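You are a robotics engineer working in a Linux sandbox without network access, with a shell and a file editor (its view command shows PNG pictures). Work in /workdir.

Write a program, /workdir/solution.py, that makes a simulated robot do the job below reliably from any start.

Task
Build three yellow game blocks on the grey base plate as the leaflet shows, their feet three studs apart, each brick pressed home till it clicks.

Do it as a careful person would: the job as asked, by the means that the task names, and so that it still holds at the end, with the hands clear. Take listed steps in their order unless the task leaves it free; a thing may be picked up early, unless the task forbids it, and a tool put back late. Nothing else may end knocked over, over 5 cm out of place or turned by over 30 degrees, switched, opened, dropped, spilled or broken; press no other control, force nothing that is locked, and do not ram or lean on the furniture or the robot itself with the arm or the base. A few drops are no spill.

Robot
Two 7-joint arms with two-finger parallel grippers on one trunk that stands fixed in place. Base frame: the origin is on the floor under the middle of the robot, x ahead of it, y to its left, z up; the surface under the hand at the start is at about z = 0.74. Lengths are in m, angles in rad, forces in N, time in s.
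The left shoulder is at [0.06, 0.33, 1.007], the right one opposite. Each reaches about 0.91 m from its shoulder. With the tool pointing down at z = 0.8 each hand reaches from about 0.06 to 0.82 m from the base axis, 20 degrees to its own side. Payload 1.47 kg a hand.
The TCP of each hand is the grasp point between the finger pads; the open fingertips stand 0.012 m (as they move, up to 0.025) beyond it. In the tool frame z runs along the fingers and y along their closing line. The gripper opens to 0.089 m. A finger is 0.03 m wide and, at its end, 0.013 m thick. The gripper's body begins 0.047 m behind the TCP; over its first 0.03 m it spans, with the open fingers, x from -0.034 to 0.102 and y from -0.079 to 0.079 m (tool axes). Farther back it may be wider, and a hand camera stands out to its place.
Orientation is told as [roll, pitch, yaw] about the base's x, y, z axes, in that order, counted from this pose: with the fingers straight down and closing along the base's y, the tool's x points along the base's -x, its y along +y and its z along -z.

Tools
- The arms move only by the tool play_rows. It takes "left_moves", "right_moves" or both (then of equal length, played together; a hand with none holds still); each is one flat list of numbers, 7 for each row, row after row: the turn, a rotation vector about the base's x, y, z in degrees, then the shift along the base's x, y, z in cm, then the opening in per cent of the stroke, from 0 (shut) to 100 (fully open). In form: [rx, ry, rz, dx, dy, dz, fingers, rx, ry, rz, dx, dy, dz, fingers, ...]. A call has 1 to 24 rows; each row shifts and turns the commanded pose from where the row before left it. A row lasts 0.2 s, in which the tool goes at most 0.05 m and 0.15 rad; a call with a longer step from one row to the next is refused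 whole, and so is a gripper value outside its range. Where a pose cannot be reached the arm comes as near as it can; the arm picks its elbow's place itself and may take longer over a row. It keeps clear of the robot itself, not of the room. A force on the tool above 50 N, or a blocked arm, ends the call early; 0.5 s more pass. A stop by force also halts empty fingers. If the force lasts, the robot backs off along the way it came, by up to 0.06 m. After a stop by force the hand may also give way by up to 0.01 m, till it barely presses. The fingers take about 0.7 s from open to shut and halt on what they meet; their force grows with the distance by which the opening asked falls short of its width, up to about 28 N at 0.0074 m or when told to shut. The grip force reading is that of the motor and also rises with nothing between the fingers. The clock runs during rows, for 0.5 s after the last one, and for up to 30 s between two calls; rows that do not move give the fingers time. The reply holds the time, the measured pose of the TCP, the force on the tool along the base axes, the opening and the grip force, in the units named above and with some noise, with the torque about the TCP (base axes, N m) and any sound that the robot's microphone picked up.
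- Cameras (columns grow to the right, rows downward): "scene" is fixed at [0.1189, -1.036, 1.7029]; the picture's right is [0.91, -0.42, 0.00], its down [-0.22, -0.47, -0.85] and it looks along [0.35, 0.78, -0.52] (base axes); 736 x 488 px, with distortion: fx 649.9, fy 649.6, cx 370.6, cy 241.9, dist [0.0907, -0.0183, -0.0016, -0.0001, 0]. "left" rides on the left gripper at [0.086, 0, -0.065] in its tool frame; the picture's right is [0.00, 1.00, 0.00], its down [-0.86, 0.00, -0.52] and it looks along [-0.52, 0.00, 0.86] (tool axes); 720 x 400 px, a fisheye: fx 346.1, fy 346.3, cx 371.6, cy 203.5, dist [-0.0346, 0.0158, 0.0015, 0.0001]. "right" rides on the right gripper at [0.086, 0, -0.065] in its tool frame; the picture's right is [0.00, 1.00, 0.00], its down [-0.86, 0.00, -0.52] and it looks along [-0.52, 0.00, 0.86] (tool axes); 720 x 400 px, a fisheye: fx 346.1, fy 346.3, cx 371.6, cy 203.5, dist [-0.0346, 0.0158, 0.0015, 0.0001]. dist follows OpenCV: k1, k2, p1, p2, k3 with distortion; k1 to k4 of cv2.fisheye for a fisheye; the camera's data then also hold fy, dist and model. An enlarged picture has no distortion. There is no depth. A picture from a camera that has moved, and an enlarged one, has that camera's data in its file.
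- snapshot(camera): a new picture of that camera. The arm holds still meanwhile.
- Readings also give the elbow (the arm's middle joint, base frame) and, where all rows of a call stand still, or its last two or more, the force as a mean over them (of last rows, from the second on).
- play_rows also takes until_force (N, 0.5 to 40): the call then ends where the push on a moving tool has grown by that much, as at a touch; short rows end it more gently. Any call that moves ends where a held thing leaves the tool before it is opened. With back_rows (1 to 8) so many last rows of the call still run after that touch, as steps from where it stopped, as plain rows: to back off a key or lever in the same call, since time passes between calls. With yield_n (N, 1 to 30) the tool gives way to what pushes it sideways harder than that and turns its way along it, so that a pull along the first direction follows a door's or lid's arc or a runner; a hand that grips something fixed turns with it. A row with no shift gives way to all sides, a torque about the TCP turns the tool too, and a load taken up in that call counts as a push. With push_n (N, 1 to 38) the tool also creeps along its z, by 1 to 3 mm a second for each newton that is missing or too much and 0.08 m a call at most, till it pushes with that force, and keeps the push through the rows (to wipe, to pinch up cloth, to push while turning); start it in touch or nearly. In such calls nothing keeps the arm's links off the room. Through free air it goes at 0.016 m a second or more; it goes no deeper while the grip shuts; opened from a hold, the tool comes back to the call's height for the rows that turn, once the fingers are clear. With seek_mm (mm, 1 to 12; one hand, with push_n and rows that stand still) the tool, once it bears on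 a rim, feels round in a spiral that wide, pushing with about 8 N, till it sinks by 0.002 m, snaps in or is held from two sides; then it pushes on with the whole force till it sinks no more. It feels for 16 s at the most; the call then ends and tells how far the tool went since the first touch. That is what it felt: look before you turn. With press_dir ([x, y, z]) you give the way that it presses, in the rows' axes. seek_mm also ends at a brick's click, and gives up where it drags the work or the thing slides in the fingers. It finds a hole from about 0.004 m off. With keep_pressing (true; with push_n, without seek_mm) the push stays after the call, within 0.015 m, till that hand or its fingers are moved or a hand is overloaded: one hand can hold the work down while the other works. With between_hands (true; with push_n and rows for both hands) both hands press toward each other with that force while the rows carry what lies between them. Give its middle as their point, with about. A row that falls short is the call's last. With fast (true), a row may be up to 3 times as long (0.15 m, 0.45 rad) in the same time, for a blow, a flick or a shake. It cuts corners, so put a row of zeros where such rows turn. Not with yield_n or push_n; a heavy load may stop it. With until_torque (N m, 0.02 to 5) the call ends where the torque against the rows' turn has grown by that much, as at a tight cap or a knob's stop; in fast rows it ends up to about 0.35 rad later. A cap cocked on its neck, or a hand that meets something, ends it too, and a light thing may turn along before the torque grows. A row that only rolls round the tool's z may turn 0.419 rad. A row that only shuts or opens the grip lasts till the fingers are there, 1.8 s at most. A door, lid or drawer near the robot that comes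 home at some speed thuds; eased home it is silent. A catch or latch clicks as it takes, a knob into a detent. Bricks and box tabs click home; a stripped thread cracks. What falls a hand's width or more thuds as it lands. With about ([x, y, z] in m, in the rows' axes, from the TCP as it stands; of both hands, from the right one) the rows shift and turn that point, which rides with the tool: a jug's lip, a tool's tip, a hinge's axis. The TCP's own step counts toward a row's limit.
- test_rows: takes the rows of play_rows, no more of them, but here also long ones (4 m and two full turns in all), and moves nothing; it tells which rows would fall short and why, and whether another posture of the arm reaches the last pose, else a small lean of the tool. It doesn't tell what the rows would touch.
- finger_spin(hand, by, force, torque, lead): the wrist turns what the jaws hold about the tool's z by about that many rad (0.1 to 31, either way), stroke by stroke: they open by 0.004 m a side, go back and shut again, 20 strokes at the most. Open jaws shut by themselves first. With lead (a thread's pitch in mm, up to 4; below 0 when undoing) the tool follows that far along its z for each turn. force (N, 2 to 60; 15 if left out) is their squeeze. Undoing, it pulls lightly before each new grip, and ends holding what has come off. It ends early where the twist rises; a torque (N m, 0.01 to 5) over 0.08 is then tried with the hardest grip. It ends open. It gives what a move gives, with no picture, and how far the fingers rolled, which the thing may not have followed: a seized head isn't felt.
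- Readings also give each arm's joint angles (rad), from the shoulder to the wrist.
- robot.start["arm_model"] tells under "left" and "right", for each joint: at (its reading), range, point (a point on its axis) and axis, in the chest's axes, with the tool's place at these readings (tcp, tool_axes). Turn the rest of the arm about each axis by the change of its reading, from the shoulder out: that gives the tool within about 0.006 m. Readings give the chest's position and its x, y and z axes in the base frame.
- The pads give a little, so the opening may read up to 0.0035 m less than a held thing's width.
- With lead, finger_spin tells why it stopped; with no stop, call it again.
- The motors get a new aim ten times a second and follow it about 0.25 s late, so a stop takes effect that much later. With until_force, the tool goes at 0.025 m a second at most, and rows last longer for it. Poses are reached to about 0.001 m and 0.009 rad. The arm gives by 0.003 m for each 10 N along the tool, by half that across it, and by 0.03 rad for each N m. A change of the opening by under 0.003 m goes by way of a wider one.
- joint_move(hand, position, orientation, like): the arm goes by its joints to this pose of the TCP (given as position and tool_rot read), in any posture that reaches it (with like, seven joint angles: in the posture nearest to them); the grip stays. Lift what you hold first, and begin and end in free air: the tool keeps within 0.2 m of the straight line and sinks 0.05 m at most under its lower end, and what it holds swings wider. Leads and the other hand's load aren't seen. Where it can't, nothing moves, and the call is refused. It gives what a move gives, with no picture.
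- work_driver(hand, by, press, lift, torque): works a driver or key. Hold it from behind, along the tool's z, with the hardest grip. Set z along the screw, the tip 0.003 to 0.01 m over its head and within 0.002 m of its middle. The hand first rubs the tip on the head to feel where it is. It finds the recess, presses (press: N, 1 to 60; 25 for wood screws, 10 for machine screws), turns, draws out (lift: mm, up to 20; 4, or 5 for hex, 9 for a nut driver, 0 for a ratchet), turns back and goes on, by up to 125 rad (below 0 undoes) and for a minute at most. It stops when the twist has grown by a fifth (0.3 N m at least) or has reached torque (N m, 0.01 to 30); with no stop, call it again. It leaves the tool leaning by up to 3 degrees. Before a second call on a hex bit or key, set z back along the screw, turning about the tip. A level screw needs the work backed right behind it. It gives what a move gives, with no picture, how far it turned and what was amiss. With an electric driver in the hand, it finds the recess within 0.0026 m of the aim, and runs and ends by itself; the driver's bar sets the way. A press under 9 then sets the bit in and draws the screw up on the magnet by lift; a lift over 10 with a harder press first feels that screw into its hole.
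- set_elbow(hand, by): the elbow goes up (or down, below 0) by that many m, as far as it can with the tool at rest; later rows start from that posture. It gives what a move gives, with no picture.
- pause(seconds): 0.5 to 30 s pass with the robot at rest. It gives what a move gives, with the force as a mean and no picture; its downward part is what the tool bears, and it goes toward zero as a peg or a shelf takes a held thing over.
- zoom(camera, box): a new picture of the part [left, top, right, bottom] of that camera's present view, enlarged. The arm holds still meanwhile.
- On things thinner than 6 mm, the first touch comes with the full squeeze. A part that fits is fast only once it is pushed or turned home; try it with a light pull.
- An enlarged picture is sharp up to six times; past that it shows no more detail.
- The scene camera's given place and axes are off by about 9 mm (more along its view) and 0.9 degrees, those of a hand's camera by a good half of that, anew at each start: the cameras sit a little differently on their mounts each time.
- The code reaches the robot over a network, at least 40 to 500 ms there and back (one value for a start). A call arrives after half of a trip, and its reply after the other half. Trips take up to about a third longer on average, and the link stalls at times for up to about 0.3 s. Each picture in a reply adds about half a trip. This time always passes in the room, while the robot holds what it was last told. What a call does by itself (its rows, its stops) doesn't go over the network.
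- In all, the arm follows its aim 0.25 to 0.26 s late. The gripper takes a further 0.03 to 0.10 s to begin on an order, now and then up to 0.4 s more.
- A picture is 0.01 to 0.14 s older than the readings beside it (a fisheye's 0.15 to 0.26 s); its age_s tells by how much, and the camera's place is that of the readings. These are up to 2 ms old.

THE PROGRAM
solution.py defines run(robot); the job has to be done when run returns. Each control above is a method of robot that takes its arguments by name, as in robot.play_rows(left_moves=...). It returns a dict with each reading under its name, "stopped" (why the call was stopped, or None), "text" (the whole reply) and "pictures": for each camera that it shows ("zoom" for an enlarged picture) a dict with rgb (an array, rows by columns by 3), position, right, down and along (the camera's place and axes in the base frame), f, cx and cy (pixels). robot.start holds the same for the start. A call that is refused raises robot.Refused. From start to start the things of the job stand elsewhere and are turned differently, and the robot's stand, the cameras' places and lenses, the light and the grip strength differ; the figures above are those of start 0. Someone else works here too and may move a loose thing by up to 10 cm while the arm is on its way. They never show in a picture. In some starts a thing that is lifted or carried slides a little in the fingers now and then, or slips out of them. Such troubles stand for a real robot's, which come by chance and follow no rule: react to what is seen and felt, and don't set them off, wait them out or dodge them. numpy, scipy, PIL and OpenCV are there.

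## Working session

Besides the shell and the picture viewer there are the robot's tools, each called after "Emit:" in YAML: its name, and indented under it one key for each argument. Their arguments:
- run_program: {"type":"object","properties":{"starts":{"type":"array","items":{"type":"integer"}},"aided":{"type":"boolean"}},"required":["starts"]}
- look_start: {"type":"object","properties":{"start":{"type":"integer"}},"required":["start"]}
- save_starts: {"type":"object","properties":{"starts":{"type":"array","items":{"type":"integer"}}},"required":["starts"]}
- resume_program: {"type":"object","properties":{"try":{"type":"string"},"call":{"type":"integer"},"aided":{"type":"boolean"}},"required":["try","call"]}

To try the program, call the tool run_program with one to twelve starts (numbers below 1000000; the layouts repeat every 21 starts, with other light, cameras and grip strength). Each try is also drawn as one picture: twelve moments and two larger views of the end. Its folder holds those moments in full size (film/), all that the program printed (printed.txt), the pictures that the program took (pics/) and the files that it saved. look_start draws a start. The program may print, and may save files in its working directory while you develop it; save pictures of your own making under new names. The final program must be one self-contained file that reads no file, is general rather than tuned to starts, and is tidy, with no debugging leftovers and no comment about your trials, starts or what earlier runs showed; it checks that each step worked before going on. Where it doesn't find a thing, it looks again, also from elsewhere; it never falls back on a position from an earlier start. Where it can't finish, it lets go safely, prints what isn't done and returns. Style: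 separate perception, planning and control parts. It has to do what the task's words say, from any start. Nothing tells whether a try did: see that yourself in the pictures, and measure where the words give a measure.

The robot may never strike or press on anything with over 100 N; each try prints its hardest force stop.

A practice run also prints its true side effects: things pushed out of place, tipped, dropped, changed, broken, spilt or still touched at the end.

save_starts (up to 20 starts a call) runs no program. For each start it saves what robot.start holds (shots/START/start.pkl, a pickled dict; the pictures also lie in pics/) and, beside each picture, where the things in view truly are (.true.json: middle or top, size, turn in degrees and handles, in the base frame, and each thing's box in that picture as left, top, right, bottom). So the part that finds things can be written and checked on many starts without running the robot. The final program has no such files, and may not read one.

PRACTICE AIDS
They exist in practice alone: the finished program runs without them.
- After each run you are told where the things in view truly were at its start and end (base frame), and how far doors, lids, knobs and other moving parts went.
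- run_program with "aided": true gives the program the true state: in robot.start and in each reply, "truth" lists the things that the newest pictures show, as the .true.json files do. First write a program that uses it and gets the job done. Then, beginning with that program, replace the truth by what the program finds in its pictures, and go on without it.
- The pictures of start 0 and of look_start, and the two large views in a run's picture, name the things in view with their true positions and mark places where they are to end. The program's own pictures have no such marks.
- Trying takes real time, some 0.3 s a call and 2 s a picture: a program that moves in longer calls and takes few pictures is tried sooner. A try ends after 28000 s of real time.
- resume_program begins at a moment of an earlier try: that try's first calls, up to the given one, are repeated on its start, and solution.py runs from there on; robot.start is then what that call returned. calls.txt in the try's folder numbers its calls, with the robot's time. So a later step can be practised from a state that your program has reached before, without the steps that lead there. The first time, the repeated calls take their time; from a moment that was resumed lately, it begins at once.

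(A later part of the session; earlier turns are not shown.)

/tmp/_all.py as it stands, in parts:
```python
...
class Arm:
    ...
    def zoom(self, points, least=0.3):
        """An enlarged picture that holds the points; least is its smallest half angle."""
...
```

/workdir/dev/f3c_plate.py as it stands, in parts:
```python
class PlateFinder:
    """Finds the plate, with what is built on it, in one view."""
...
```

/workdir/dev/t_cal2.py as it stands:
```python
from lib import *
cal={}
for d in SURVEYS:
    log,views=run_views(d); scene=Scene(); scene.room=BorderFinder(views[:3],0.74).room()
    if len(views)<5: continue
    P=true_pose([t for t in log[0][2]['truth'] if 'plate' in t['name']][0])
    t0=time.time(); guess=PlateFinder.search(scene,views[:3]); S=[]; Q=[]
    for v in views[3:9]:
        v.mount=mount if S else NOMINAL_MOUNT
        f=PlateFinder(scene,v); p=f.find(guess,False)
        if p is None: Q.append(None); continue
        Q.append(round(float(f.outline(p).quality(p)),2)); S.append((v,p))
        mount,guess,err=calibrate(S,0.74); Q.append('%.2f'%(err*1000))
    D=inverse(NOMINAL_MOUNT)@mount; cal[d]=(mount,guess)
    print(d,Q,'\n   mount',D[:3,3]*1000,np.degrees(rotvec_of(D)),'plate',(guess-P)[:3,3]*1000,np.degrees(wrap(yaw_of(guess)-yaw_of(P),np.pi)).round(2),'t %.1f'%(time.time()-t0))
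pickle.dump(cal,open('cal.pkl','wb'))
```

```bash
cd /workdir/dev
cat exp_lib.py | cut -c1-220; ls ../runs/016_start0 ../runs/015_start7; cut -c1-200 ../runs/016_start0/printed.txt | head -30; cut -c1-200 ../runs/015_start7/printed.txt | head -40
```

```text
M7=np.array([[-0.008743, -0.855051, -0.518471, 0.084462], [0.99996, -0.008494, -0.002854, -0.000242], [-0.001963, -0.518475, 0.855091, -0.063807], [0.0, 0.0, 0.0, 1.0]])
np.set_printoptions(precision=2,suppress=True,linewidth=150)
class X(Arm):
    def view(s,box=(230,110,510,390),tag=''):
        p=s.zoom(list(box),tag); v=View(p,M7,s.r['left_width']); s.v=v
        s.bias=v.tool[:3,3]-s.p; s.truth=s.log[-1][3]; return v
    def to(s,T,**k):
        return s.go(T[:3,3]-getattr(s,'bias',0),T[:3,:3],**k)
def fitflat(v,T,parts,reach=0.003,boxes=()):
    o=Outline(v,T,parts,boxes); T=best_shift(o,T,reach,0.0007,np.radians([-2,-1,0,1,2]),2.0)
    o=Outline(v,T,parts,boxes); x=fit_edges([o],lambda x,o:T@small_pose(x),[.003,.003,.0001,1e-4,1e-4,.03]); T=T@small_pose(x)
    return T,o.agreement(T).mean()
def fitheld(v,H):
    T=v.tool@H; parts=[(BRICK_SHAPE,np.eye(4))]
    o=Outline(v,T,parts); T=best_shift(o,T,0.003,0.0005,[0],2.0)
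    o=Outline(v,T,parts); x=fit_edges([o],lambda x,o:T@small_pose(x),[.003,.003,.002,.05,.03,.03],(8,5,3,2,2)); T=T@small_pose(x)
    return inverse(v.tool)@T,o.agreement(T).mean()
def fmt(T): return str(T[:3,3]*1000)+str(np.degrees(rotvec_of(T)))
def held_nominal(off,z=0.0275):
    return pose((off,0,z),np.array([[0,1.,0],[1,0,0],[0,0,-1]]))
def toolfor(B,H,near):
    c=[B@flat_pose(0,0,0,a)@inverse(H) for a in (0,np.pi)]
    return min(c,key=lambda T:np.linalg.norm(rotvec_of(T[:3,:3]@near.T)))
BP=[(BRICK_SHAPE,np.eye(4))]
def pick(a,c,yaw,off=0.0):
    B=flat_pose(*c,0.74,np.radians(yaw)); H=held_nominal(off)
    T=toolfor(B,H,toolR(-180)); a.to(lifted(T,0.06)); a.to(lifted(T,0.025),grip=50,still=3); v=a.view()
    B,q=fitflat(v,B,BP); T=toolfor(B,H,a.R); a.to(T,step=0.01); a.say('down')
    a.rows(np.zeros(3),[0,0,0],1,grip=0); a.say('shut'); v=a.view(); print('H on table',fmt(inverse(H)@fitheld(v,H)[0]),'pred',fmt(inverse(H)@inverse(v.tool)@B))
    a.rows(np.zeros(3),[0,0,0.03],3); v=a.view(); H2,q=fitheld(v,H); print('H lifted',fmt(inverse(H)@H2),q); return H2
PP=[(PLATE_SHAPE,np.eye(4))]
def measure(a,P,slot,yaws=(-180,-100,-260)):
    vs=[]
    for y in yaws:
        a.to(pose((P@slot)[:3,3]+[0,0,0.05],toolR(y)),grip=100,still=3); vs.append(a.view())
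    B=P@slot; bx=[BRICK_SHAPE.box(B,0.002,True)]
    P,q=fitflat(vs[0],P,PP,boxes=bx); oo=[Outline(v,P,PP,bx) for v in vs]; x=fit_edges(oo,lambda x,o:P@small_pose(x),[.003]*3+[.03]*3); P=P@small_pose(x)
    B=P@slot; oo=[Outline(v,B,BP) for v in vs]; x=fit_edges(oo,lambda x,o:B@small_pose(x),[.003]*3+[.05]*3,(8,6,4,3,2,2))
    print('measured rel',fmt(small_pose(x)),[round(float(o.agreement(B@small_pose(x)).mean()),2) for o in oo],'P',fmt(P))
    print([(t['centre'],t['foot_top_z']) for t in a.truth if t['centre'][2]!=0.746]); return P
def jm(a,T):
    p=T[:3,3]-a.bias; rpy=Rot.from_matrix(T[:3,:3]@R0.T).as_euler('xyz')
    a.take(a.robot.joint_move(hand='left',position=[float(x) for x in p],orientation=[float(x) for x in rpy],like=a.r['left_joint angles']))
def fitz(v,B,z):
    B=B.copy(); B[2,3]=z; o=Outline(v,B,BP); x=fit_edges([o],lambda x,o:B@small_pose(x),[.003,.003,1e-5,.01,.01,.03],(8,5,3,2,2)); return B@small_pose(x)
def plate(v,P,H,parts=PP):
    bx=[BRICK_SHAPE.box(v.tool@H,0.001,True)]; o=Outline(v,P,parts,bx); x=fit_edges([o],lambda x,o:P@small_pose(x),[.003,.003,1e-5,1e-5,1e-5,.03],(8,5,3,2,2)); return P@small_pose(x)
def sounds(a):
    known=('t:','chest','left joints','right joints','right_','left_position','left_tool_rot','left_contact_force','left_ft_torque','left_width','left_gripper_force','left_joint','left_elbow','left_mean','stopped','left_
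    return [l for l in a.r['text'].split('\n') if not l.startswith(known)]
def fitz(v,B,z):
    B=B.copy(); B[2,3]=z; o=Outline(v,B,BP); x=fit_edges([o],lambda x,o:B@small_pose(x),[.003,.003,1e-5,1e-4,1e-4,.03],(8,5,3,2,2)); return B@small_pose(x)
def level(B): return flat_pose(*B[:3,3],yaw_of(B))
def mf(a): return np.array(a.r.get('left_mean force',a.r['left_contact_force']))
def outward(p):
    d=np.array([p[0]-0.06,p[1]-0.33,0]); return d/np.linalg.norm(d)
def trial(a,P,c,yaw,slot,off,dyaw=0,near=-270):
    H=held_nominal(0); B=flat_pose(*c,0.7398,np.radians(yaw))
    T=toolfor(B,H,toolR(-180)); a.to(lifted(T,0.06),grip=50); a.to(lifted(T,0.025),still=3); v=a.view()
    B,q=fitflat(v,B,BP); T=toolfor(B,H,a.R); a.to(T,step=0.01)
    a.rows(np.zeros(3),[0,0,0],1,grip=0); a.rows(np.zeros(3),[0,0,0],1); v=a.view()
    B=fitz(v,level(v.tool@H),0.7398); H=inverse(v.tool)@B
    a.rows(np.zeros(3),[0,0,0.04],3)
    S=min([slot@flat_pose(0,0,0,k) for k in (0,np.pi)],key=lambda S:np.linalg.norm(rotvec_of((P@S@inverse(H))[:3,:3]@toolR(near).T)))
    G=S@flat_pose(*off,0,dyaw); T=P@G@inverse(H); a.to(lifted(T,0.04)); a.to(lifted(T,0.005),still=2)
    v=a.view(); P=plate(v,P,H); fix=np.zeros(3)
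    for k in range(8):
        T=pose(fix)@P@G@inverse(H); jm(a,lifted(T,0.0045))
        a.rows(np.zeros(3),[0,0,-0.0024],1,still=3,yield_n=30)
        v=a.view(); P=plate(v,P,H); B=fitz(v,v.tool@H,(v.tool@H)[2,3]); e=inverse(P@G)@B
        if np.abs(e[:2,3]).max()<0.00015 and abs(yaw_of(e))<0.005: break
        fix[:2]-=0.4*(B-P@G)[:2,3]
    print('aligned after',k,fmt(inverse(P@S)@B),mf(a))
    z0=a.p.copy(); step=-0.0007*outward(a.p)-0.0018*UP
    for i in range(6):
        a.rows(np.zeros(3),step,1,still=3,yield_n=30); v=a.view(); B=fitz(v,v.tool@H,(v.tool@H)[2,3]); P=plate(v,P,H)
        print('   ',np.round((a.p-z0)*1000,1),mf(a),sounds(a),fmt(inverse(P@S)@B))
        if mf(a)[2]>11: break
    a.rows(np.zeros(3),-step*i,2,still=1,yield_n=30); a.rows(np.zeros(3),[0,0,0],1,grip=50); a.rows(np.zeros(3),[0,0,0.02],2,still=1)
    R=a.R.copy(); P=measure(a,P,S,(-180,-260))
    T=lifted(pose((P@S)[:3,3],level(T)[:3,:3]@np.diag([1.,-1,-1])),0.0113+0.0243)
    a.to(lifted(T,0.02),grip=0); a.to(lifted(T,0.004),still=2); a.view(); jm(a,lifted(T,0.002))
    a.rows(np.zeros(3),[0,0,0],10,push_n=38,press_dir=[float(x) for x in step/np.linalg.norm(step)]); a.say('press')
    a.rows(np.zeros(3),[0,0,0],2); a.say('after')
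    a.rows(np.zeros(3),-step*20,4); a.say('up')
    return measure(a,P,S,(-180,-260))
../runs/015_start7:
calls.txt
film
film.png
log.pkl
pics
printed.txt
solution.py

../runs/016_start0:
calls.txt
film
film.png
log.pkl
pics
printed.txt
solution.py
t: 7.2
left_position: [0.4506, 0.2, 0.9798]
left_tool_rot: [0.0, 0.0, 0.0]
left_contact_force: [0.0, -0.3, 0.2]
left_ft_torque: [-0.05, 0.0, 0.01]
left_width: 0.0891
left_gripper_force: 0.1
left_joint angles: [-1.175, -0.796, 1.18, 2.162, 0.733, 1.405, 2.857]
left_elbow: [0.0305, 0.1329, 1.2269]
right_position: [0.4503, -0.1402, 1.1204]
right_tool_rot: [0.005, -1.025, 1.564]
right_contact_force: [0.1, -0.4, 0.3]
right_ft_torque: [0.01, 0.01, -0.01]
right_width: 0.0891
right_gripper_force: 0.0
right_joint angles: [-0.079, -0.284, 0.042, 2.178, 1.051, 1.44, 1.274]
right_elbow: [0.0267, -0.3257, 1.2996]
chest position: [0.0, 0.0001, 1.007]
chest axes: [[1.0, 0.0, 0.0], [0.0, 1.0, 0.0], [0.0, 0.0, 1.0]]
side t 8.2 [0.4506, 0.2, 0.9798] [0.0, 0.0, 0.0] F [0.3, -0.5, 0.2] T [0.02, 0.0, 0.01] w 0.0891 None []
front50 t 12.4 [0.4496, 0.1994, 0.98] [0.002, -0.004, -1.571] F [-0.3, -0.8, 0.9] T [-0.04, -0.02, -0.05] w 0.0449 None []
front0 t 14.9 [0.45, 0.2, 0.9799] [-0.004, 0.009, -1.571] F [0.2, -0.2, -0.2] T [0.0, -0.01, -0.02] w 0.0001 None []
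front100 t 16.9 [0.45, 0.1998, 0.9799] [0.005, -0.002, -1.572] F [-0.4, -0.3, 0.1] T [0.0, 0.0, -0.03] w 0.0886 None []
side2 t 21.1 [0.45, 0.1999, 0.9793] [-0.002, -0.003, -3.137] F [-0.6, 0.0, -0.2] T [0.02, 0.04, 0.01] w 0.0446 None []
back30 t 25.3 [0.4497, 0.1999, 0.98] [-0.002, -0.004, 1.567] F [-0.6, 0.3, -0.9] T [0.01, -0.02, -0.01] w 0.0262 None []
===== (0.0004, 0)
aligned after 7 [0.41 0.22 2.28][ 0.12 -0.12 -0.05] [-0.03 -0.12 -0.09]
    [-0.4  0.  -0.6] [-0.24 -0.43  2.52] [] [0.92 0.08 1.48][ 0.12  0.03 -0.03]
    [-0.5  0.  -0.7] [-1.37 -0.29  6.01] [] [0.91 0.06 1.44][ 0.08  0.13 -0.  ]
    [-0.5  0.  -0.7] [-1.05 -0.35  9.26] [] [0.91 0.29 1.71][ 0.1   0.16 -0.05]
    [-0.4  0.  -0.7] [-2.91 -0.2  13.67] [] [0.9  0.25 1.64][ 0.07  0.17 -0.03]
measured rel [ 1.09 -0.01  1.34][-0.43 -1.28  0.15] [0.63, 0.73] P [534.17 331.09 739.88][ 0.27  0.04 91.53]
[([0.535, 0.331, 0.742], [0.74, 0.745]), ([0.535, 0.315, 0.75], [0.745, 0.756]), ([0.529, 0.275, 0.749], [0.743, 0.754]), ([0.56, 0.082, 0.752], [0.746, 0.758])]
press t 141.8 [0.5353, 0.3153, 0.7799] [-0.028, 0.0, 1.597] F [-5.7, -0.5, 42.4] T [-0.01, 0.18, 0.05] w 0.0 None []
after t 142.8 [0.5353, 0.3153, 0.7799] [-0.028, 0.0, 1.597] F [-6.8, -0.7, 42.3] T [-0.04, 0.17, -0.02] w 0.0 None []
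up t 144.3 [0.5412, 0.3151, 0.79] [-0.002, 0.0, 1.597] F [0.6, -0.4, -0.2] T [0.02, 0.01, 0.01] w 0.0 None []
measured rel [0.68 0.13 1.61][-0.8   0.28  0.11] [0.79, 0.82] P [534.7  331.48 739.72][ 0.12 -0.01 91.49]
[([0.536, 0.332, 0.742], [0.74, 0.745]), ([0.535, 0.315, 0.75], [0.745, 0.756]), ([0.529, 0.275, 0.749], [0.743, 0.754]), ([0.56, 0.082, 0.752], [0.746, 0.758])]
===== (0, 0.0004)
aligned after 2 [0.03 0.4  2.33][-0.04  0.24 -0.28] [-0.2  -0.05 -0.22]
    [-0.5  0.1 -0.6] [ 0.96 -0.02  2.57] [] [0.05 0.43 1.57][-0.06  0.3  -0.27]
    [-0.5  0.1 -0.6] [-0.21 -0.76  6.13] [] [0.05 0.5  1.64][-0.12  0.27 -0.21]
    [-0.5  0.1 -0.6] [-0.37 -0.78  9.23] [] [0.05 0.53 1.69][-0.15  0.36 -0.25]
    [-0.5  0.1 -0.8] [-2.02 -0.82 13.45] [] [-0.03  0.63  1.69][-0.16  0.41 -0.52]
measured rel [-0.13 -0.01  1.24][-2.18  0.33  0.06] [0.71, 0.81] P [533.8  330.95 739.87][-0.02  0.12 91.53]
[([0.535, 0.331, 0.742], [0.74, 0.745]), ([0.534, 0.314, 0.751], [0.745, 0.756]), ([0.535, 0.339, 0.75], [0.745, 0.756]), ([0.528, 0.275, 0.749], [0.743, 0.754]), ([0.56, 0.082, 0.752], [0.746, 0.758]
press t 198.9 [0.5348, 0.3389, 0.779] [-0.017, 0.0, 1.601] F [-0.6, -0.5, 1.0] T [-0.03, 0.03, 0.0] w 0.0 stopped in row 5 (left hand): the force on the tool passed its limit at 50 N (the readings are
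after t 199.9 [0.5348, 0.3397, 0.7789] [-0.019, 0.0, 1.6] F [-0.1, -1.1, 2.7] T [-0.03, 0.03, -0.01] w 0.0 None ['stops so far: 1, the hardest at 50 N']
up t 201.4 [0.5499, 0.3398, 0.8147] [-0.017, 0.0, 1.6] F [0.7, -0.2, 0.5] T [0.01, 0.0, -0.01] w 0.0 None ['stops so far: 1, the hardest at 50 N']
measured rel [-0.06 -0.12  0.03][-0.59  0.    0.02] [0.82, 0.82] P [534.47 331.15 739.88][ 0.01 -0.03 91.47]
[([0.535, 0.331, 0.742], [0.74, 0.745]), ([0.535, 0.314, 0.751], [0.745, 0.756]), ([0.535, 0.339, 0.749], [0.743, 0.754]), ([0.529, 0.275, 0.749], [0.743, 0.754]), ([0.56, 0.082, 0.752], [0.746, 0.758
===== (0.0007, 0)
aligned after 7 [ 0.36 -0.53  1.96][ 0.12 -0.09 -0.02] [-0.12 -0.1   0.22]
    [-0.5  0.  -0.6] [-0.97 -0.18  2.96] ['stops so far: 1, the hardest at 50 N'] [ 0.01 -0.22  1.14][ 0.14 -0.06 -0.1 ]
    [-0.5  0.  -0.6] [-1.   -0.24  5.96] ['stops so far: 1, the hardest at 50 N'] [-0.   -0.25  1.05][ 0.13  0.03 -0.11]
    [-0.5  0.  -0.7] [-0.09 -0.57  6.89] ['stops so far: 1, the hardest at 50 N'] [ 0.   -0.31  0.97][ 0.12  0.16 -0.11]
    [-0.5 -0.1 -0.7] [-1.8   0.51 10.93] ['stops so far: 1, the hardest at 50 N'] [ 0.   -0.31  0.91][ 0.02  0.21 -0.11]
    [-0.5 -0.1 -0.8] [-2.66 -0.03 14.4 ] ['stops so far: 1, the hardest at 50 N'] [ 0.01 -0.07  1.17][ 0.05  0.34 -0.09]
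measured rel [ 0.04 -0.16  1.28][-0.52  0.12  0.16] [0.78, 0.84] P [533.89 331.33 739.59][ 0.24  0.03 91.42]
[([0.535, 0.332, 0.742], [0.74, 0.745]), ([0.535, 0.315, 0.751], [0.745, 0.756]), ([0.534, 0.364, 0.75], [0.744, 0.756]), ([0.535, 0.34, 0.749], [0.743, 0.754]), ([0.528, 0.275, 0.749], [0.743, 0.754]
press t 272.6 [0.5339, 0.3631, 0.7781] [-0.03, -0.005, 1.592] F [-6.6, -1.2, 43.0] T [-0.05, 0.11, 0.02] w 0.0 None ['heard: click', 'stops so far: 1, the hardest at 50 N']
after t 273.6 [0.5339, 0.3632, 0.7781] [-0.03, -0.005, 1.592] F [-6.2, -1.0, 42.4] T [-0.03, 0.14, 0.02] w 0.0 None ['stops so far: 1, the hardest at 50 N']
up t 275.0 [0.5383, 0.3638, 0.79] [-0.002, 0.002, 1.593] F [-0.1, -0.6, 0.4] T [-0.05, 0.02, 0.02] w 0.0 None ['stops so far: 1, the hardest at 50 N']
measured rel [-0.   -0.18 -0.11][-1.38  0.04 -0.07] [0.75, 0.82] P [532.89 331.12 739.88][-0.08  0.06 91.69]
[([0.534, 0.331, 0.742], [0.74, 0.745]), ([0.534, 0.314, 0.751], [0.745, 0.756]), ([0.533, 0.363, 0.749], [0.743, 0.754]), ([0.534, 0.339, 0.749], [0.743, 0.754]), ([0.527, 0.275, 0.749], [0.743, 0.75
```

```bash
cd /workdir/dev && ls -la && wc -l f*.py && cat f1_geom.py
```

```text
total 184
drwxr-xr-x 2 agent agent  4096 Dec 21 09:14 .
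drwxr-xr-x 7 agent agent  4096 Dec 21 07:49 ..
-rw-r--r-- 1 agent agent  1494 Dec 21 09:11 _a.py
-rwxr-xr-x 1 agent agent    78 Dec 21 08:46 buildx.sh
-rw-r--r-- 1 agent agent  2473 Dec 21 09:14 cal.pkl
-rw-r--r-- 1 agent agent   440 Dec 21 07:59 cal7.pkl
-rw-r--r-- 1 agent agent  2205 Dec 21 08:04 ctl0.py
-rw-r--r-- 1 agent agent  6134 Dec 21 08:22 exp_lib.py
-rw-r--r-- 1 agent agent  7407 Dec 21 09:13 f1_geom.py
-rw-r--r-- 1 agent agent 12563 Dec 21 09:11 f2_view.py
-rw-r--r-- 1 agent agent  3776 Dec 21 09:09 f3a_room.py
-rw-r--r-- 1 agent agent  4373 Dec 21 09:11 f3b_find.py
-rw-r--r-- 1 agent agent  4246 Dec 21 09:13 f3c_plate.py
-rw-r--r-- 1 agent agent   931 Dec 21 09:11 f3d_scene.py
-rw-r--r-- 1 agent agent  4743 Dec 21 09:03 f4a_kin.py
-rw-r--r-- 1 agent agent  8394 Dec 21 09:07 f4b_plan.py
-rw-r--r-- 1 agent agent  6015 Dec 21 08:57 f5_ctl.py
-rw-r--r-- 1 agent agent  1245 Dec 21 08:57 fake.py
-rw-r--r-- 1 agent agent   853 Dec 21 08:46 harness.py
-rw-r--r-- 1 agent agent  1683 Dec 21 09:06 lib.py
-rwxr-xr-x 1 agent agent    87 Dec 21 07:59 mk.sh
-rw-r--r-- 1 agent agent  4911 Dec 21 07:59 p_geom.py
-rw-r--r-- 1 agent agent  9407 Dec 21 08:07 p_view.py
-rw-r--r-- 1 agent agent   974 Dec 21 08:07 t2.py
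-rw-r--r-- 1 agent agent  4362 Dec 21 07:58 t_cal.py
-rw-r--r-- 1 agent agent   904 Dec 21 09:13 t_cal2.py
-rw-r--r-- 1 agent agent   940 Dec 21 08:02 t_held.py
-rw-r--r-- 1 agent agent  1488 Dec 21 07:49 util.py
-rw-r--r-- 1 agent agent   867 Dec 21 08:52 x_arm.py
-rw-r--r-- 1 agent agent  1942 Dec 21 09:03 x_survey.py
  203 f1_geom.py
  269 f2_view.py
   79 f3a_room.py
   83 f3b_find.py
   86 f3c_plate.py
   25 f3d_scene.py
   92 f4a_kin.py
  177 f4b_plan.py
  126 f5_ctl.py
   22 fake.py
 1162 total
"""Build three game blocks from yellow 2x4 bricks on the grey base plate, as the leaflet shows.

The left arm does the work, guided by its hand camera.  The file has five parts: geometry,
perception, planning, control and the job itself.  Lengths are in m and angles in rad.
"""
import itertools
from dataclasses import dataclass

import cv2
import numpy as np
from scipy.optimize import least_squares
from scipy.spatial.transform import Rotation

# ============================================================================================
# Geometry
# ============================================================================================

PITCH = 0.008
STUD_RADIUS = 0.00234
STUD_HEIGHT = 0.0017
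BRICK = np.array([0.0318, 0.0158, 0.0096])
PLATE = np.array([0.1598, 0.0478, 0.0032])
NOMINAL_TABLE_Z = 0.74

TOOL_DOWN = np.diag([-1.0, 1.0, -1.0])
UP = np.array([0.0, 0.0, 1.0])


def pose(position=(0, 0, 0), rotation=None):
    """A 4x4 transform."""
    T = np.eye(4)
    T[:3, 3] = position
    if rotation is not None:
        T[:3, :3] = rotation
    return T


def turn(rotvec):
    return cv2.Rodrigues(np.asarray(rotvec, float))[0]


def rotvec_of(R):
    return Rotation.from_matrix(R[:3, :3]).as_rotvec()


def flat_pose(x, y, z, yaw):
    return pose((x, y, z), turn([0, 0, yaw]))


def small_pose(v):
    """The transform of a shift v[:3] and a rotation vector v[3:]."""
    return pose(v[:3], turn(v[3:]))


def tool_pose(position, yaw, lean=0.0):
    """A tool pose with a level closing line.  A lean above zero swings the camera up."""
    return pose(position, turn([0, 0, yaw]) @ TOOL_DOWN @ turn([0, lean, 0]))


def inverse(T):
    return pose(-T[:3, :3].T @ T[:3, 3], T[:3, :3].T)


def apply(T, points):
    return np.asarray(points) @ T[:3, :3].T + T[:3, 3]


def yaw_of(T):
    """The turn about the vertical, read from the y axis; it suits parts and the tool alike."""
    return np.arctan2(-T[0, 1], T[1, 1])


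def wrap(angle, period=2 * np.pi):
    return (angle + period / 2) % period - period / 2


def lifted(T, height):
    return pose((0, 0, height)) @ T


def step_between(A, B):
    """The shift and the rotation vector, in the base's axes, that lead from pose A to pose B."""
    return np.concatenate([B[:3, 3] - A[:3, 3], rotvec_of(B[:3, :3] @ A[:3, :3].T)])


def unit(v):
    return v / np.linalg.norm(v)


def apart(A, B):
    return np.linalg.norm(A[:3, 3] - B[:3, 3])


class Box:
    """A cuboid given by two opposite corners in a frame."""

    SIGNS = np.array(list(itertools.product((-1, 1), repeat=3)))

    def __init__(self, low, high, frame=None):
        low, high = np.asarray(low, float), np.asarray(high, float)
        self.half = np.abs(high - low) / 2
        self.frame = (np.eye(4) if frame is None else frame) @ pose((low + high) / 2)

    @property
    def centre(self):
        return self.frame[:3, 3]

    def moved(self, T, grow=0.0):
        return Box(-self.half - grow, self.half + grow, T @ self.frame)

    def corners(self):
        return apply(self.frame, self.SIGNS * self.half)

    def skin(self, spacing):
        """Points all over the surface."""
        axes = [np.linspace(-1, 1, int(np.ceil(2 * h / spacing)) + 1) for h in self.half]
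        grid = np.stack(np.meshgrid(*axes), axis=-1).reshape(-1, 3)
        return apply(self.frame, grid[np.abs(grid).max(axis=1) == 1] * self.half)

    def distance(self, points):
        """Signed distance of points from the surface."""
        q = np.abs(apply(inverse(self.frame), points)) - self.half
        return np.linalg.norm(np.maximum(q, 0), axis=-1) + np.minimum(q.max(axis=-1), 0)

    def hides(self, eye, points):
        """Which points lie behind the box as seen from eye."""
        back = inverse(self.frame)
        origin = apply(back, eye)
        ray = apply(back, points) - origin
        ray = np.where(np.abs(ray) < 1e-9, 1e-9, ray)
        a, b = (-self.half - origin) / ray, (self.half - origin) / ray
        enter, leave = np.minimum(a, b).max(axis=-1), np.maximum(a, b).min(axis=-1)
        return (enter < leave) & (enter < 1) & (leave > 0)


class Shape:
    """A studded part, origin in the middle of its underside, with points on its edges.

    Each point has the edge's tangent, the normals of the two faces that meet there, and a kind.
    """

    EDGE, FOOT, STUD = range(3)

    def __init__(self, size, columns, rows, spacing, per_stud):
        self.size = size
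        parts = []
        centre, half = UP * size[2] / 2, size / 2
        for axis in range(3):
            i, j = (axis + 1) % 3, (axis + 2) % 3
            count = max(1, int(size[axis] / spacing))
            for si, sj in itertools.product((-1, 1), repeat=2):
                tangent, n1, n2 = np.eye(3)[axis], si * np.eye(3)[i], sj * np.eye(3)[j]
                kind = self.FOOT if (n1 + n2)[2] < 0 else self.EDGE
                for s in ((np.arange(count) + 0.5) / count - 0.5) * (size[axis] - 0.001):
                    parts.append((centre + (n1 + n2) * half + s * tangent, tangent, n1, n2, kind))
        for c, r, k in itertools.product(range(columns), range(rows), range(per_stud)):
            stud = np.array([(c - (columns - 1) / 2) * PITCH, (r - (rows - 1) / 2) * PITCH, size[2] + STUD_HEIGHT])
            out = turn(UP * (k + 0.5) * 2 * np.pi / per_stud)[:, 0]
            parts.append((stud + STUD_RADIUS * out, np.cross(UP, out), UP, UP, self.STUD))
        self.points, self.tangents, self.normal1, self.normal2, self.kinds = map(np.array, zip(*parts))

    def box(self, T, grow=0.0, studs=False):
        x, y, z = self.size
        return Box((-x / 2 - grow, -y / 2 - grow, -grow),
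                   (x / 2 + grow, y / 2 + grow, z + grow + studs * STUD_HEIGHT), T)


BRICK_SHAPE = Shape(BRICK, 4, 2, 0.001, 20)
PLATE_SHAPE = Shape(PLATE, 20, 6, 0.002, 12)

STROKE = 0.089
PAD_HALF_WIDTH = 0.016
CAMERA_BOX = Box((0.072, -0.015, -0.064), (0.113, 0.015, -0.101))
BODY_BOXES = [Box((-0.030, -0.054, -0.047), (0.030, 0.054, -0.090)),
              Box((-0.039, -0.056, -0.090), (0.039, 0.056, -0.186)),
              Box((-0.008, -0.088, -0.044), (0.008, 0.088, -0.090)),
              Box((-0.059, -0.019, -0.082), (-0.030, 0.019, -0.121)),
              CAMERA_BOX]


def fingertip_reach(width):
    """How far the fingertips stand beyond the TCP at an opening; they swing on links."""
    return 0.055 * np.sqrt(1 - ((width - 0.018) / 0.11) ** 2) - 0.030


def finger_boxes(width):
    """Pads, fingers and their links in the tool frame."""
    gap, tip = width / 2, fingertip_reach(width)
    tiers = ((0.0065, tip, tip - 0.010), (0.0135, tip - 0.010, tip - 0.040), (0.034, tip - 0.040, -0.05))
    return [Box((-PAD_HALF_WIDTH, side * gap, low), (PAD_HALF_WIDTH, side * (gap + thick), high))
            for thick, low, high in tiers for side in (-1, 1)]


def leaflet_slots():
    """The places of the 15 bricks on the plate, in the order of the leaflet's steps.

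    A block is a foot of two bricks side by side and a tower of three over the foot's seam.
    The middle block stands across the plate, the outer two along it.
    """
    blocks = [flat_pose(-7 * PITCH, 0, PLATE[2], 0), flat_pose(0, 0, PLATE[2], np.pi / 2),
              flat_pose(7 * PITCH, 0, PLATE[2], 0)]
    steps = [(0, PITCH, 0), (0, -PITCH, 0), *((0, 0, layer * BRICK[2]) for layer in (1, 2, 3))]
    return [block @ pose(step) for step in steps for block in blocks]
```

```bash
cd /workdir/dev && cat f2_view.py
```

```text
# ============================================================================================
# Perception: pictures, and fitting the edges of known parts to them
# ============================================================================================

_TILT = np.arcsin(0.5176)
NOMINAL_MOUNT = pose((0.086, 0, -0.0647), np.array([[0, -np.cos(_TILT), -np.sin(_TILT)],
                                                    [1, 0, 0],
                                                    [0, -np.sin(_TILT), np.cos(_TILT)]]))


class Lens:
    """A pinhole or fisheye projection."""

    def __init__(self, picture):
        self.focal = np.array([picture["f"], picture.get("fy", picture["f"])])
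        self.centre = np.array([picture["cx"], picture["cy"]])
        self.size = np.array(picture["rgb"].shape[1::-1])
        self.fisheye = np.array(picture["dist"]) if picture.get("model") == "fisheye" else None

    def project(self, q):
        """Pixels of points in the camera's frame."""
        if self.fisheye is None:
            xy = q[..., :2] / np.maximum(q[..., 2:], 1e-4)
        else:
            r = np.hypot(q[..., :1], q[..., 1:2]) + 1e-12
            theta = np.arctan2(r, q[..., 2:])
            xy = q[..., :2] * (theta * np.polyval([*self.fisheye[::-1], 1], theta ** 2) / r)
        return xy * self.focal + self.centre

    def covers(self, uv, margin=2):
        ok = (uv > margin).all(axis=-1) & (uv < self.size - 1 - margin).all(axis=-1)
        if self.fisheye is not None:
            ok &= np.linalg.norm((uv - self.centre) / self.focal, axis=-1) < 0.95
        return ok


def sample(image, uv):
    """Bilinear values of image at the pixels uv (any shape)."""
    flat = np.asarray(uv, np.float32).reshape(-1, 2)
    table = np.zeros((len(flat) // 1024 + 1, 1024, 2), np.float32)
    table.reshape(-1, 2)[:len(flat)] = np.clip(flat, -10, 1e4)
    out = cv2.remap(image, table, None, cv2.INTER_LINEAR, borderMode=cv2.BORDER_REPLICATE)
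    return out.reshape(-1, *image.shape[2:])[:len(flat)].reshape(*uv.shape[:-1], *image.shape[2:])


class View:
    """A picture of the hand camera, with the tool's pose and opening when it was taken."""

    def __init__(self, picture, mount, width):
        axes = np.array([picture["right"], picture["down"], picture["along"]]).T
        u, _, vt = np.linalg.svd(axes)
        self.tool = pose(picture["position"], u @ vt) @ inverse(NOMINAL_MOUNT)
        self.mount = mount
        self.lens = Lens(picture)
        self.fingers = [box.moved(self.tool) for box in finger_boxes(width)]
        self.rgb = cv2.GaussianBlur(np.asarray(picture["rgb"], np.float32), (0, 0), 0.8)
        self.log = np.log(self.rgb + 12)
        self._orientation = {}

    @property
    def camera(self):
        return self.tool @ self.mount

    @property
    def eye(self):
        return self.camera[:3, 3]

    def project(self, points):
        return self.lens.project(apply(inverse(self.camera), points))

    def scale(self, point):
        """Pixels for each metre at point."""
        return self.lens.focal[0] / np.linalg.norm(point - self.eye)

    def orientation(self, blur):
        """The local direction of edges as (cos, sin) of twice the angle, whatever their contrast."""
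        if not self._orientation:
            gx = cv2.Sobel(self.log, cv2.CV_32F, 1, 0, scale=1 / 8)
            gy = cv2.Sobel(self.log, cv2.CV_32F, 0, 1, scale=1 / 8)
            xx, yy, xy = (cv2.transform(p, np.ones((1, 3))) for p in (gx * gx, gy * gy, gx * gy))
            self._orientation[0] = np.dstack([xx - yy, 2 * xy]) / (xx + yy + 0.03 ** 2)[..., None]
        if blur not in self._orientation:
            self._orientation[blur] = cv2.GaussianBlur(self._orientation[0], (0, 0), blur)
        return self._orientation[blur]

    def shows(self, points, boxes=(), margin=2):
        """Which points are in the picture and hidden neither by the fingers nor by the boxes."""
        ok = self.lens.covers(self.project(points), margin)
        for box in (*self.fingers, *boxes):
            ok &= ~box.hides(self.eye, points)
        return ok

    def silhouettes(self, boxes):
        """An image that is 1 where one of the boxes is and 0 elsewhere."""
        mask = np.zeros(self.rgb.shape[:2], np.uint8)
        for box in boxes:
            q = apply(inverse(self.camera), box.corners() if self.lens.fisheye is None else box.skin(0.02))
            uv = self.lens.project(q[q[:, 2] > 0.005])
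            if len(uv) > 2:
                outline = cv2.convexHull(np.round(np.clip(uv, -5000, 5000) * 16).astype(np.int32))
                cv2.fillConvexPoly(mask, outline, 1, shift=4)
        return mask.astype(np.float32)

    def unroll(self, image, points, hidden):
        """The values of image where the points are, and whether they can be seen there."""
        uv = self.project(points)
        return sample(image, uv), self.lens.covers(uv) & (sample(hidden, uv) < 0.01)

    def hidden(self, boxes=(), slack=0.001):
        """An image of what the fingers and the boxes cover, all grown by slack."""
        return self.silhouettes([box.moved(np.eye(4), slack) for box in (*self.fingers, *boxes)])


class Raster:
    """A grid of square cells over the table; rows run along x and columns along y."""

    def __init__(self, low, high, step):
        self.step = step
        self.x, self.y = (np.arange(a, b, step, dtype=np.float32) for a, b in zip(low, high))
        self.xy = np.stack(np.meshgrid(self.x, self.y, indexing="ij"), axis=-1)

    def part(self, window):
        cells = self.xy[window]
        return Raster(cells[0, 0], cells[-1, -1] + self.step / 2, self.step)

    def at(self, z):
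        return np.dstack([self.xy, np.full(self.xy.shape[:2], z, np.float32)])

    def pixels(self, xy):
        return (xy - (self.x[0], self.y[0]))[..., ::-1] / self.step

    def rectangle(self, size, yaw, reach):
        """A kernel that is 1 inside a turned rectangle and 0 outside, with a soft rim."""
        cells = np.arange(-int(reach / self.step), int(reach / self.step) + 1) * self.step
        local = np.stack(np.meshgrid(cells, cells, indexing="ij"), axis=-1) @ turn(UP * yaw)[:2, :2]
        depth = (np.asarray(size[:2]) / 2 - np.abs(local)).min(axis=-1)
        return np.clip(depth / self.step + 0.5, 0, 1).astype(np.float32)


class Outline:
    """The edge points of some parts that a view should show, in the frame of their owner.

    parts is a list of (shape, pose in the owner's frame); boxes are other things in the way.
    An edge that rests on something is left out, for its shadow misplaces it.
    """

    def __init__(self, view, owner, parts, boxes=(), resting=True):
        solids = [shape.box(owner @ T, grow=-0.0001) for shape, T in parts]
        points, tangents, kinds, part_of = [], [], [], []
        for k, (shape, T) in enumerate(parts):
            world = owner @ T
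            sight = apply(inverse(world), view.eye) - shape.points
            sight /= np.linalg.norm(sight, axis=1, keepdims=True)
            ok = np.maximum((sight * shape.normal1).sum(1), (sight * shape.normal2).sum(1)) > 0.15
            if resting:
                ok &= shape.kinds != Shape.FOOT
            higher = [s.box(owner @ t, grow=0.0003, studs=True) for s, t in parts if t[2, 3] > T[2, 3] + 0.001]
            ok[ok] = view.shows(apply(world, shape.points[ok]), [*solids, *higher, *boxes], margin=6)
            points.append(apply(T, shape.points[ok]))
            tangents.append(shape.tangents[ok] @ T[:3, :3].T)
            kinds.append(shape.kinds[ok])
            part_of.append(np.full(ok.sum(), k))
        self.view = view
        self.points, self.tangents = np.concatenate(points), np.concatenate(tangents)
        self.on_stud, self.part_of = np.concatenate(kinds) == Shape.STUD, np.concatenate(part_of)

    def __len__(self):
        return len(self.points)

    def pixels(self, owner):
        """The points' pixels and the edges' normals there."""
        uv = self.view.project(apply(owner, self.points))
        along = self.view.project(apply(owner, self.points + 1e-4 * self.tangents)) - uv
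        along /= np.linalg.norm(along, axis=1, keepdims=True) + 1e-12
        return uv, along[:, ::-1] * (1, -1)

    @staticmethod
    def doubled(n):
        return np.stack([n[:, 0] ** 2 - n[:, 1] ** 2, 2 * n[:, 0] * n[:, 1]], axis=1)

    def agreement(self, owner, blur=0.7):
        """Per point, how well the picture's edge direction agrees with the model's (-1 to 1)."""
        uv, n = self.pixels(owner)
        return (sample(self.view.orientation(blur), uv) * self.doubled(n)).sum(axis=1)

    def quality(self, owner, which=slice(None)):
        """The mean agreement; few points count for less."""
        values = self.agreement(owner)[which]
        return values.sum() / (len(values) + 10)

    def scores(self, owner, candidates, blur, limit=400):
        """The mean agreement for many poses near owner."""
        pick = np.random.default_rng(0).permutation(len(self))[:limit]
        doubled = self.doubled(self.pixels(owner)[1][pick])
        seen = inverse(self.view.camera) @ candidates
        q = self.points[pick] @ seen[:, :3, :3].transpose(0, 2, 1) + seen[:, None, :3, 3]
        found = sample(self.view.orientation(blur), self.view.lens.project(q))
        return (found * doubled).sum(axis=(1, 2)) / (len(pick) + 1)

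    def match(self, owner, reach):
        """Find the picture's edge across each point, within reach pixels."""
        uv, n = self.pixels(owner)
        steps = np.arange(-reach - 1.5, reach + 1.6, 0.5)
        line = uv[:, None] + steps[None, :, None] * n[:, None]
        along = (n[:, ::-1] * (1, -1))[:, None]
        profile = sum(sample(self.view.log, line + s * along) for s in (-1, 0, 1)) / 3
        slope = np.linalg.norm(profile[:, 2:] - profile[:, :-2], axis=2)
        left, mid, right = slope[:, :-2], slope[:, 1:-1], slope[:, 2:]
        steps = steps[2:-2]
        merit = ((mid >= left) & (mid > right)) * mid / (mid + 0.05) * np.exp(-(steps / reach) ** 2)
        best = (np.arange(len(uv)), merit.argmax(axis=1))
        bend = np.minimum(left[best] - 2 * mid[best] + right[best], -1e-9)
        offset = steps[best[1]] + 0.25 * np.clip((left[best] - right[best]) / bend, -1, 1)
        self.normals, self.found = n, uv + offset[:, None] * n
        self.weights = (merit[best] > 0) * mid[best] ** 2 / (mid[best] ** 2 + 0.03 ** 2)

    def errors(self, owner):
        return ((self.view.project(apply(owner, self.points)) - self.found) * self.normals).sum(axis=1)


def fit_edges(outlines, place, spread, reaches=(5, 3, 2, 2)):
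    """Fit parameters, a priori zero with the given spread, so that outlines lie on the pictures' edges.

    place(parameters, outline) gives the pose of an outline's owner.
    """
    spread = np.asarray(spread, float)
    x = np.zeros(len(spread))

    def errors(v):
        return np.concatenate([o.errors(place(v, o)) for o in outlines])

    for reach in reaches:
        for o in outlines:
            o.match(place(x, o), reach)
        weights = np.concatenate([o.weights for o in outlines])
        e = errors(x)
        J = np.stack([(errors(x + d) - e) / 1e-5 for d in 1e-5 * np.eye(len(x))], axis=1) * spread
        step = np.zeros(len(x))
        for _ in range(6):
            w = 0.25 * weights / (1 + ((e + J @ step) / (0.3 * reach)) ** 2)
            step = -np.linalg.solve(J.T @ (J * w[:, None]) + np.eye(len(x)), J.T @ (w * e) + x / spread)
        x = x + step * spread
    return x


ON_THE_TABLE = (0.003, 0.003, 1e-6, 1e-6, 1e-6, 0.05)
ANYHOW = (0.003, 0.003, 0.003, 0.05, 0.05, 0.05)


def fit_pose(outlines, owner, spread, reaches=(5, 3, 2, 2)):
    """Refine the pose of the outlines' owner; spread limits its shifts and turns in its own frame."""
    return owner @ small_pose(fit_edges(outlines, lambda x, _: owner @ small_pose(x), spread, reaches))


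def best_shift(outline, owner, reach, step, yaws, blur):
    """The best of a grid of shifts and turns of owner in its own plane."""
    grid = np.arange(-reach, reach + step / 2, step)
    shifts = np.array([(x, y, 0) for x in grid for y in grid])
    best, best_score = owner, -np.inf
    for yaw in yaws:
        turned = owner @ flat_pose(0, 0, 0, yaw)
        candidates = np.repeat(turned[None], len(shifts), axis=0)
        candidates[:, :3, 3] = apply(owner, shifts)
        scores = outline.scores(turned, candidates, blur)
        if scores.max() > best_score:
            best, best_score = candidates[scores.argmax()], scores.max()
    return best
```

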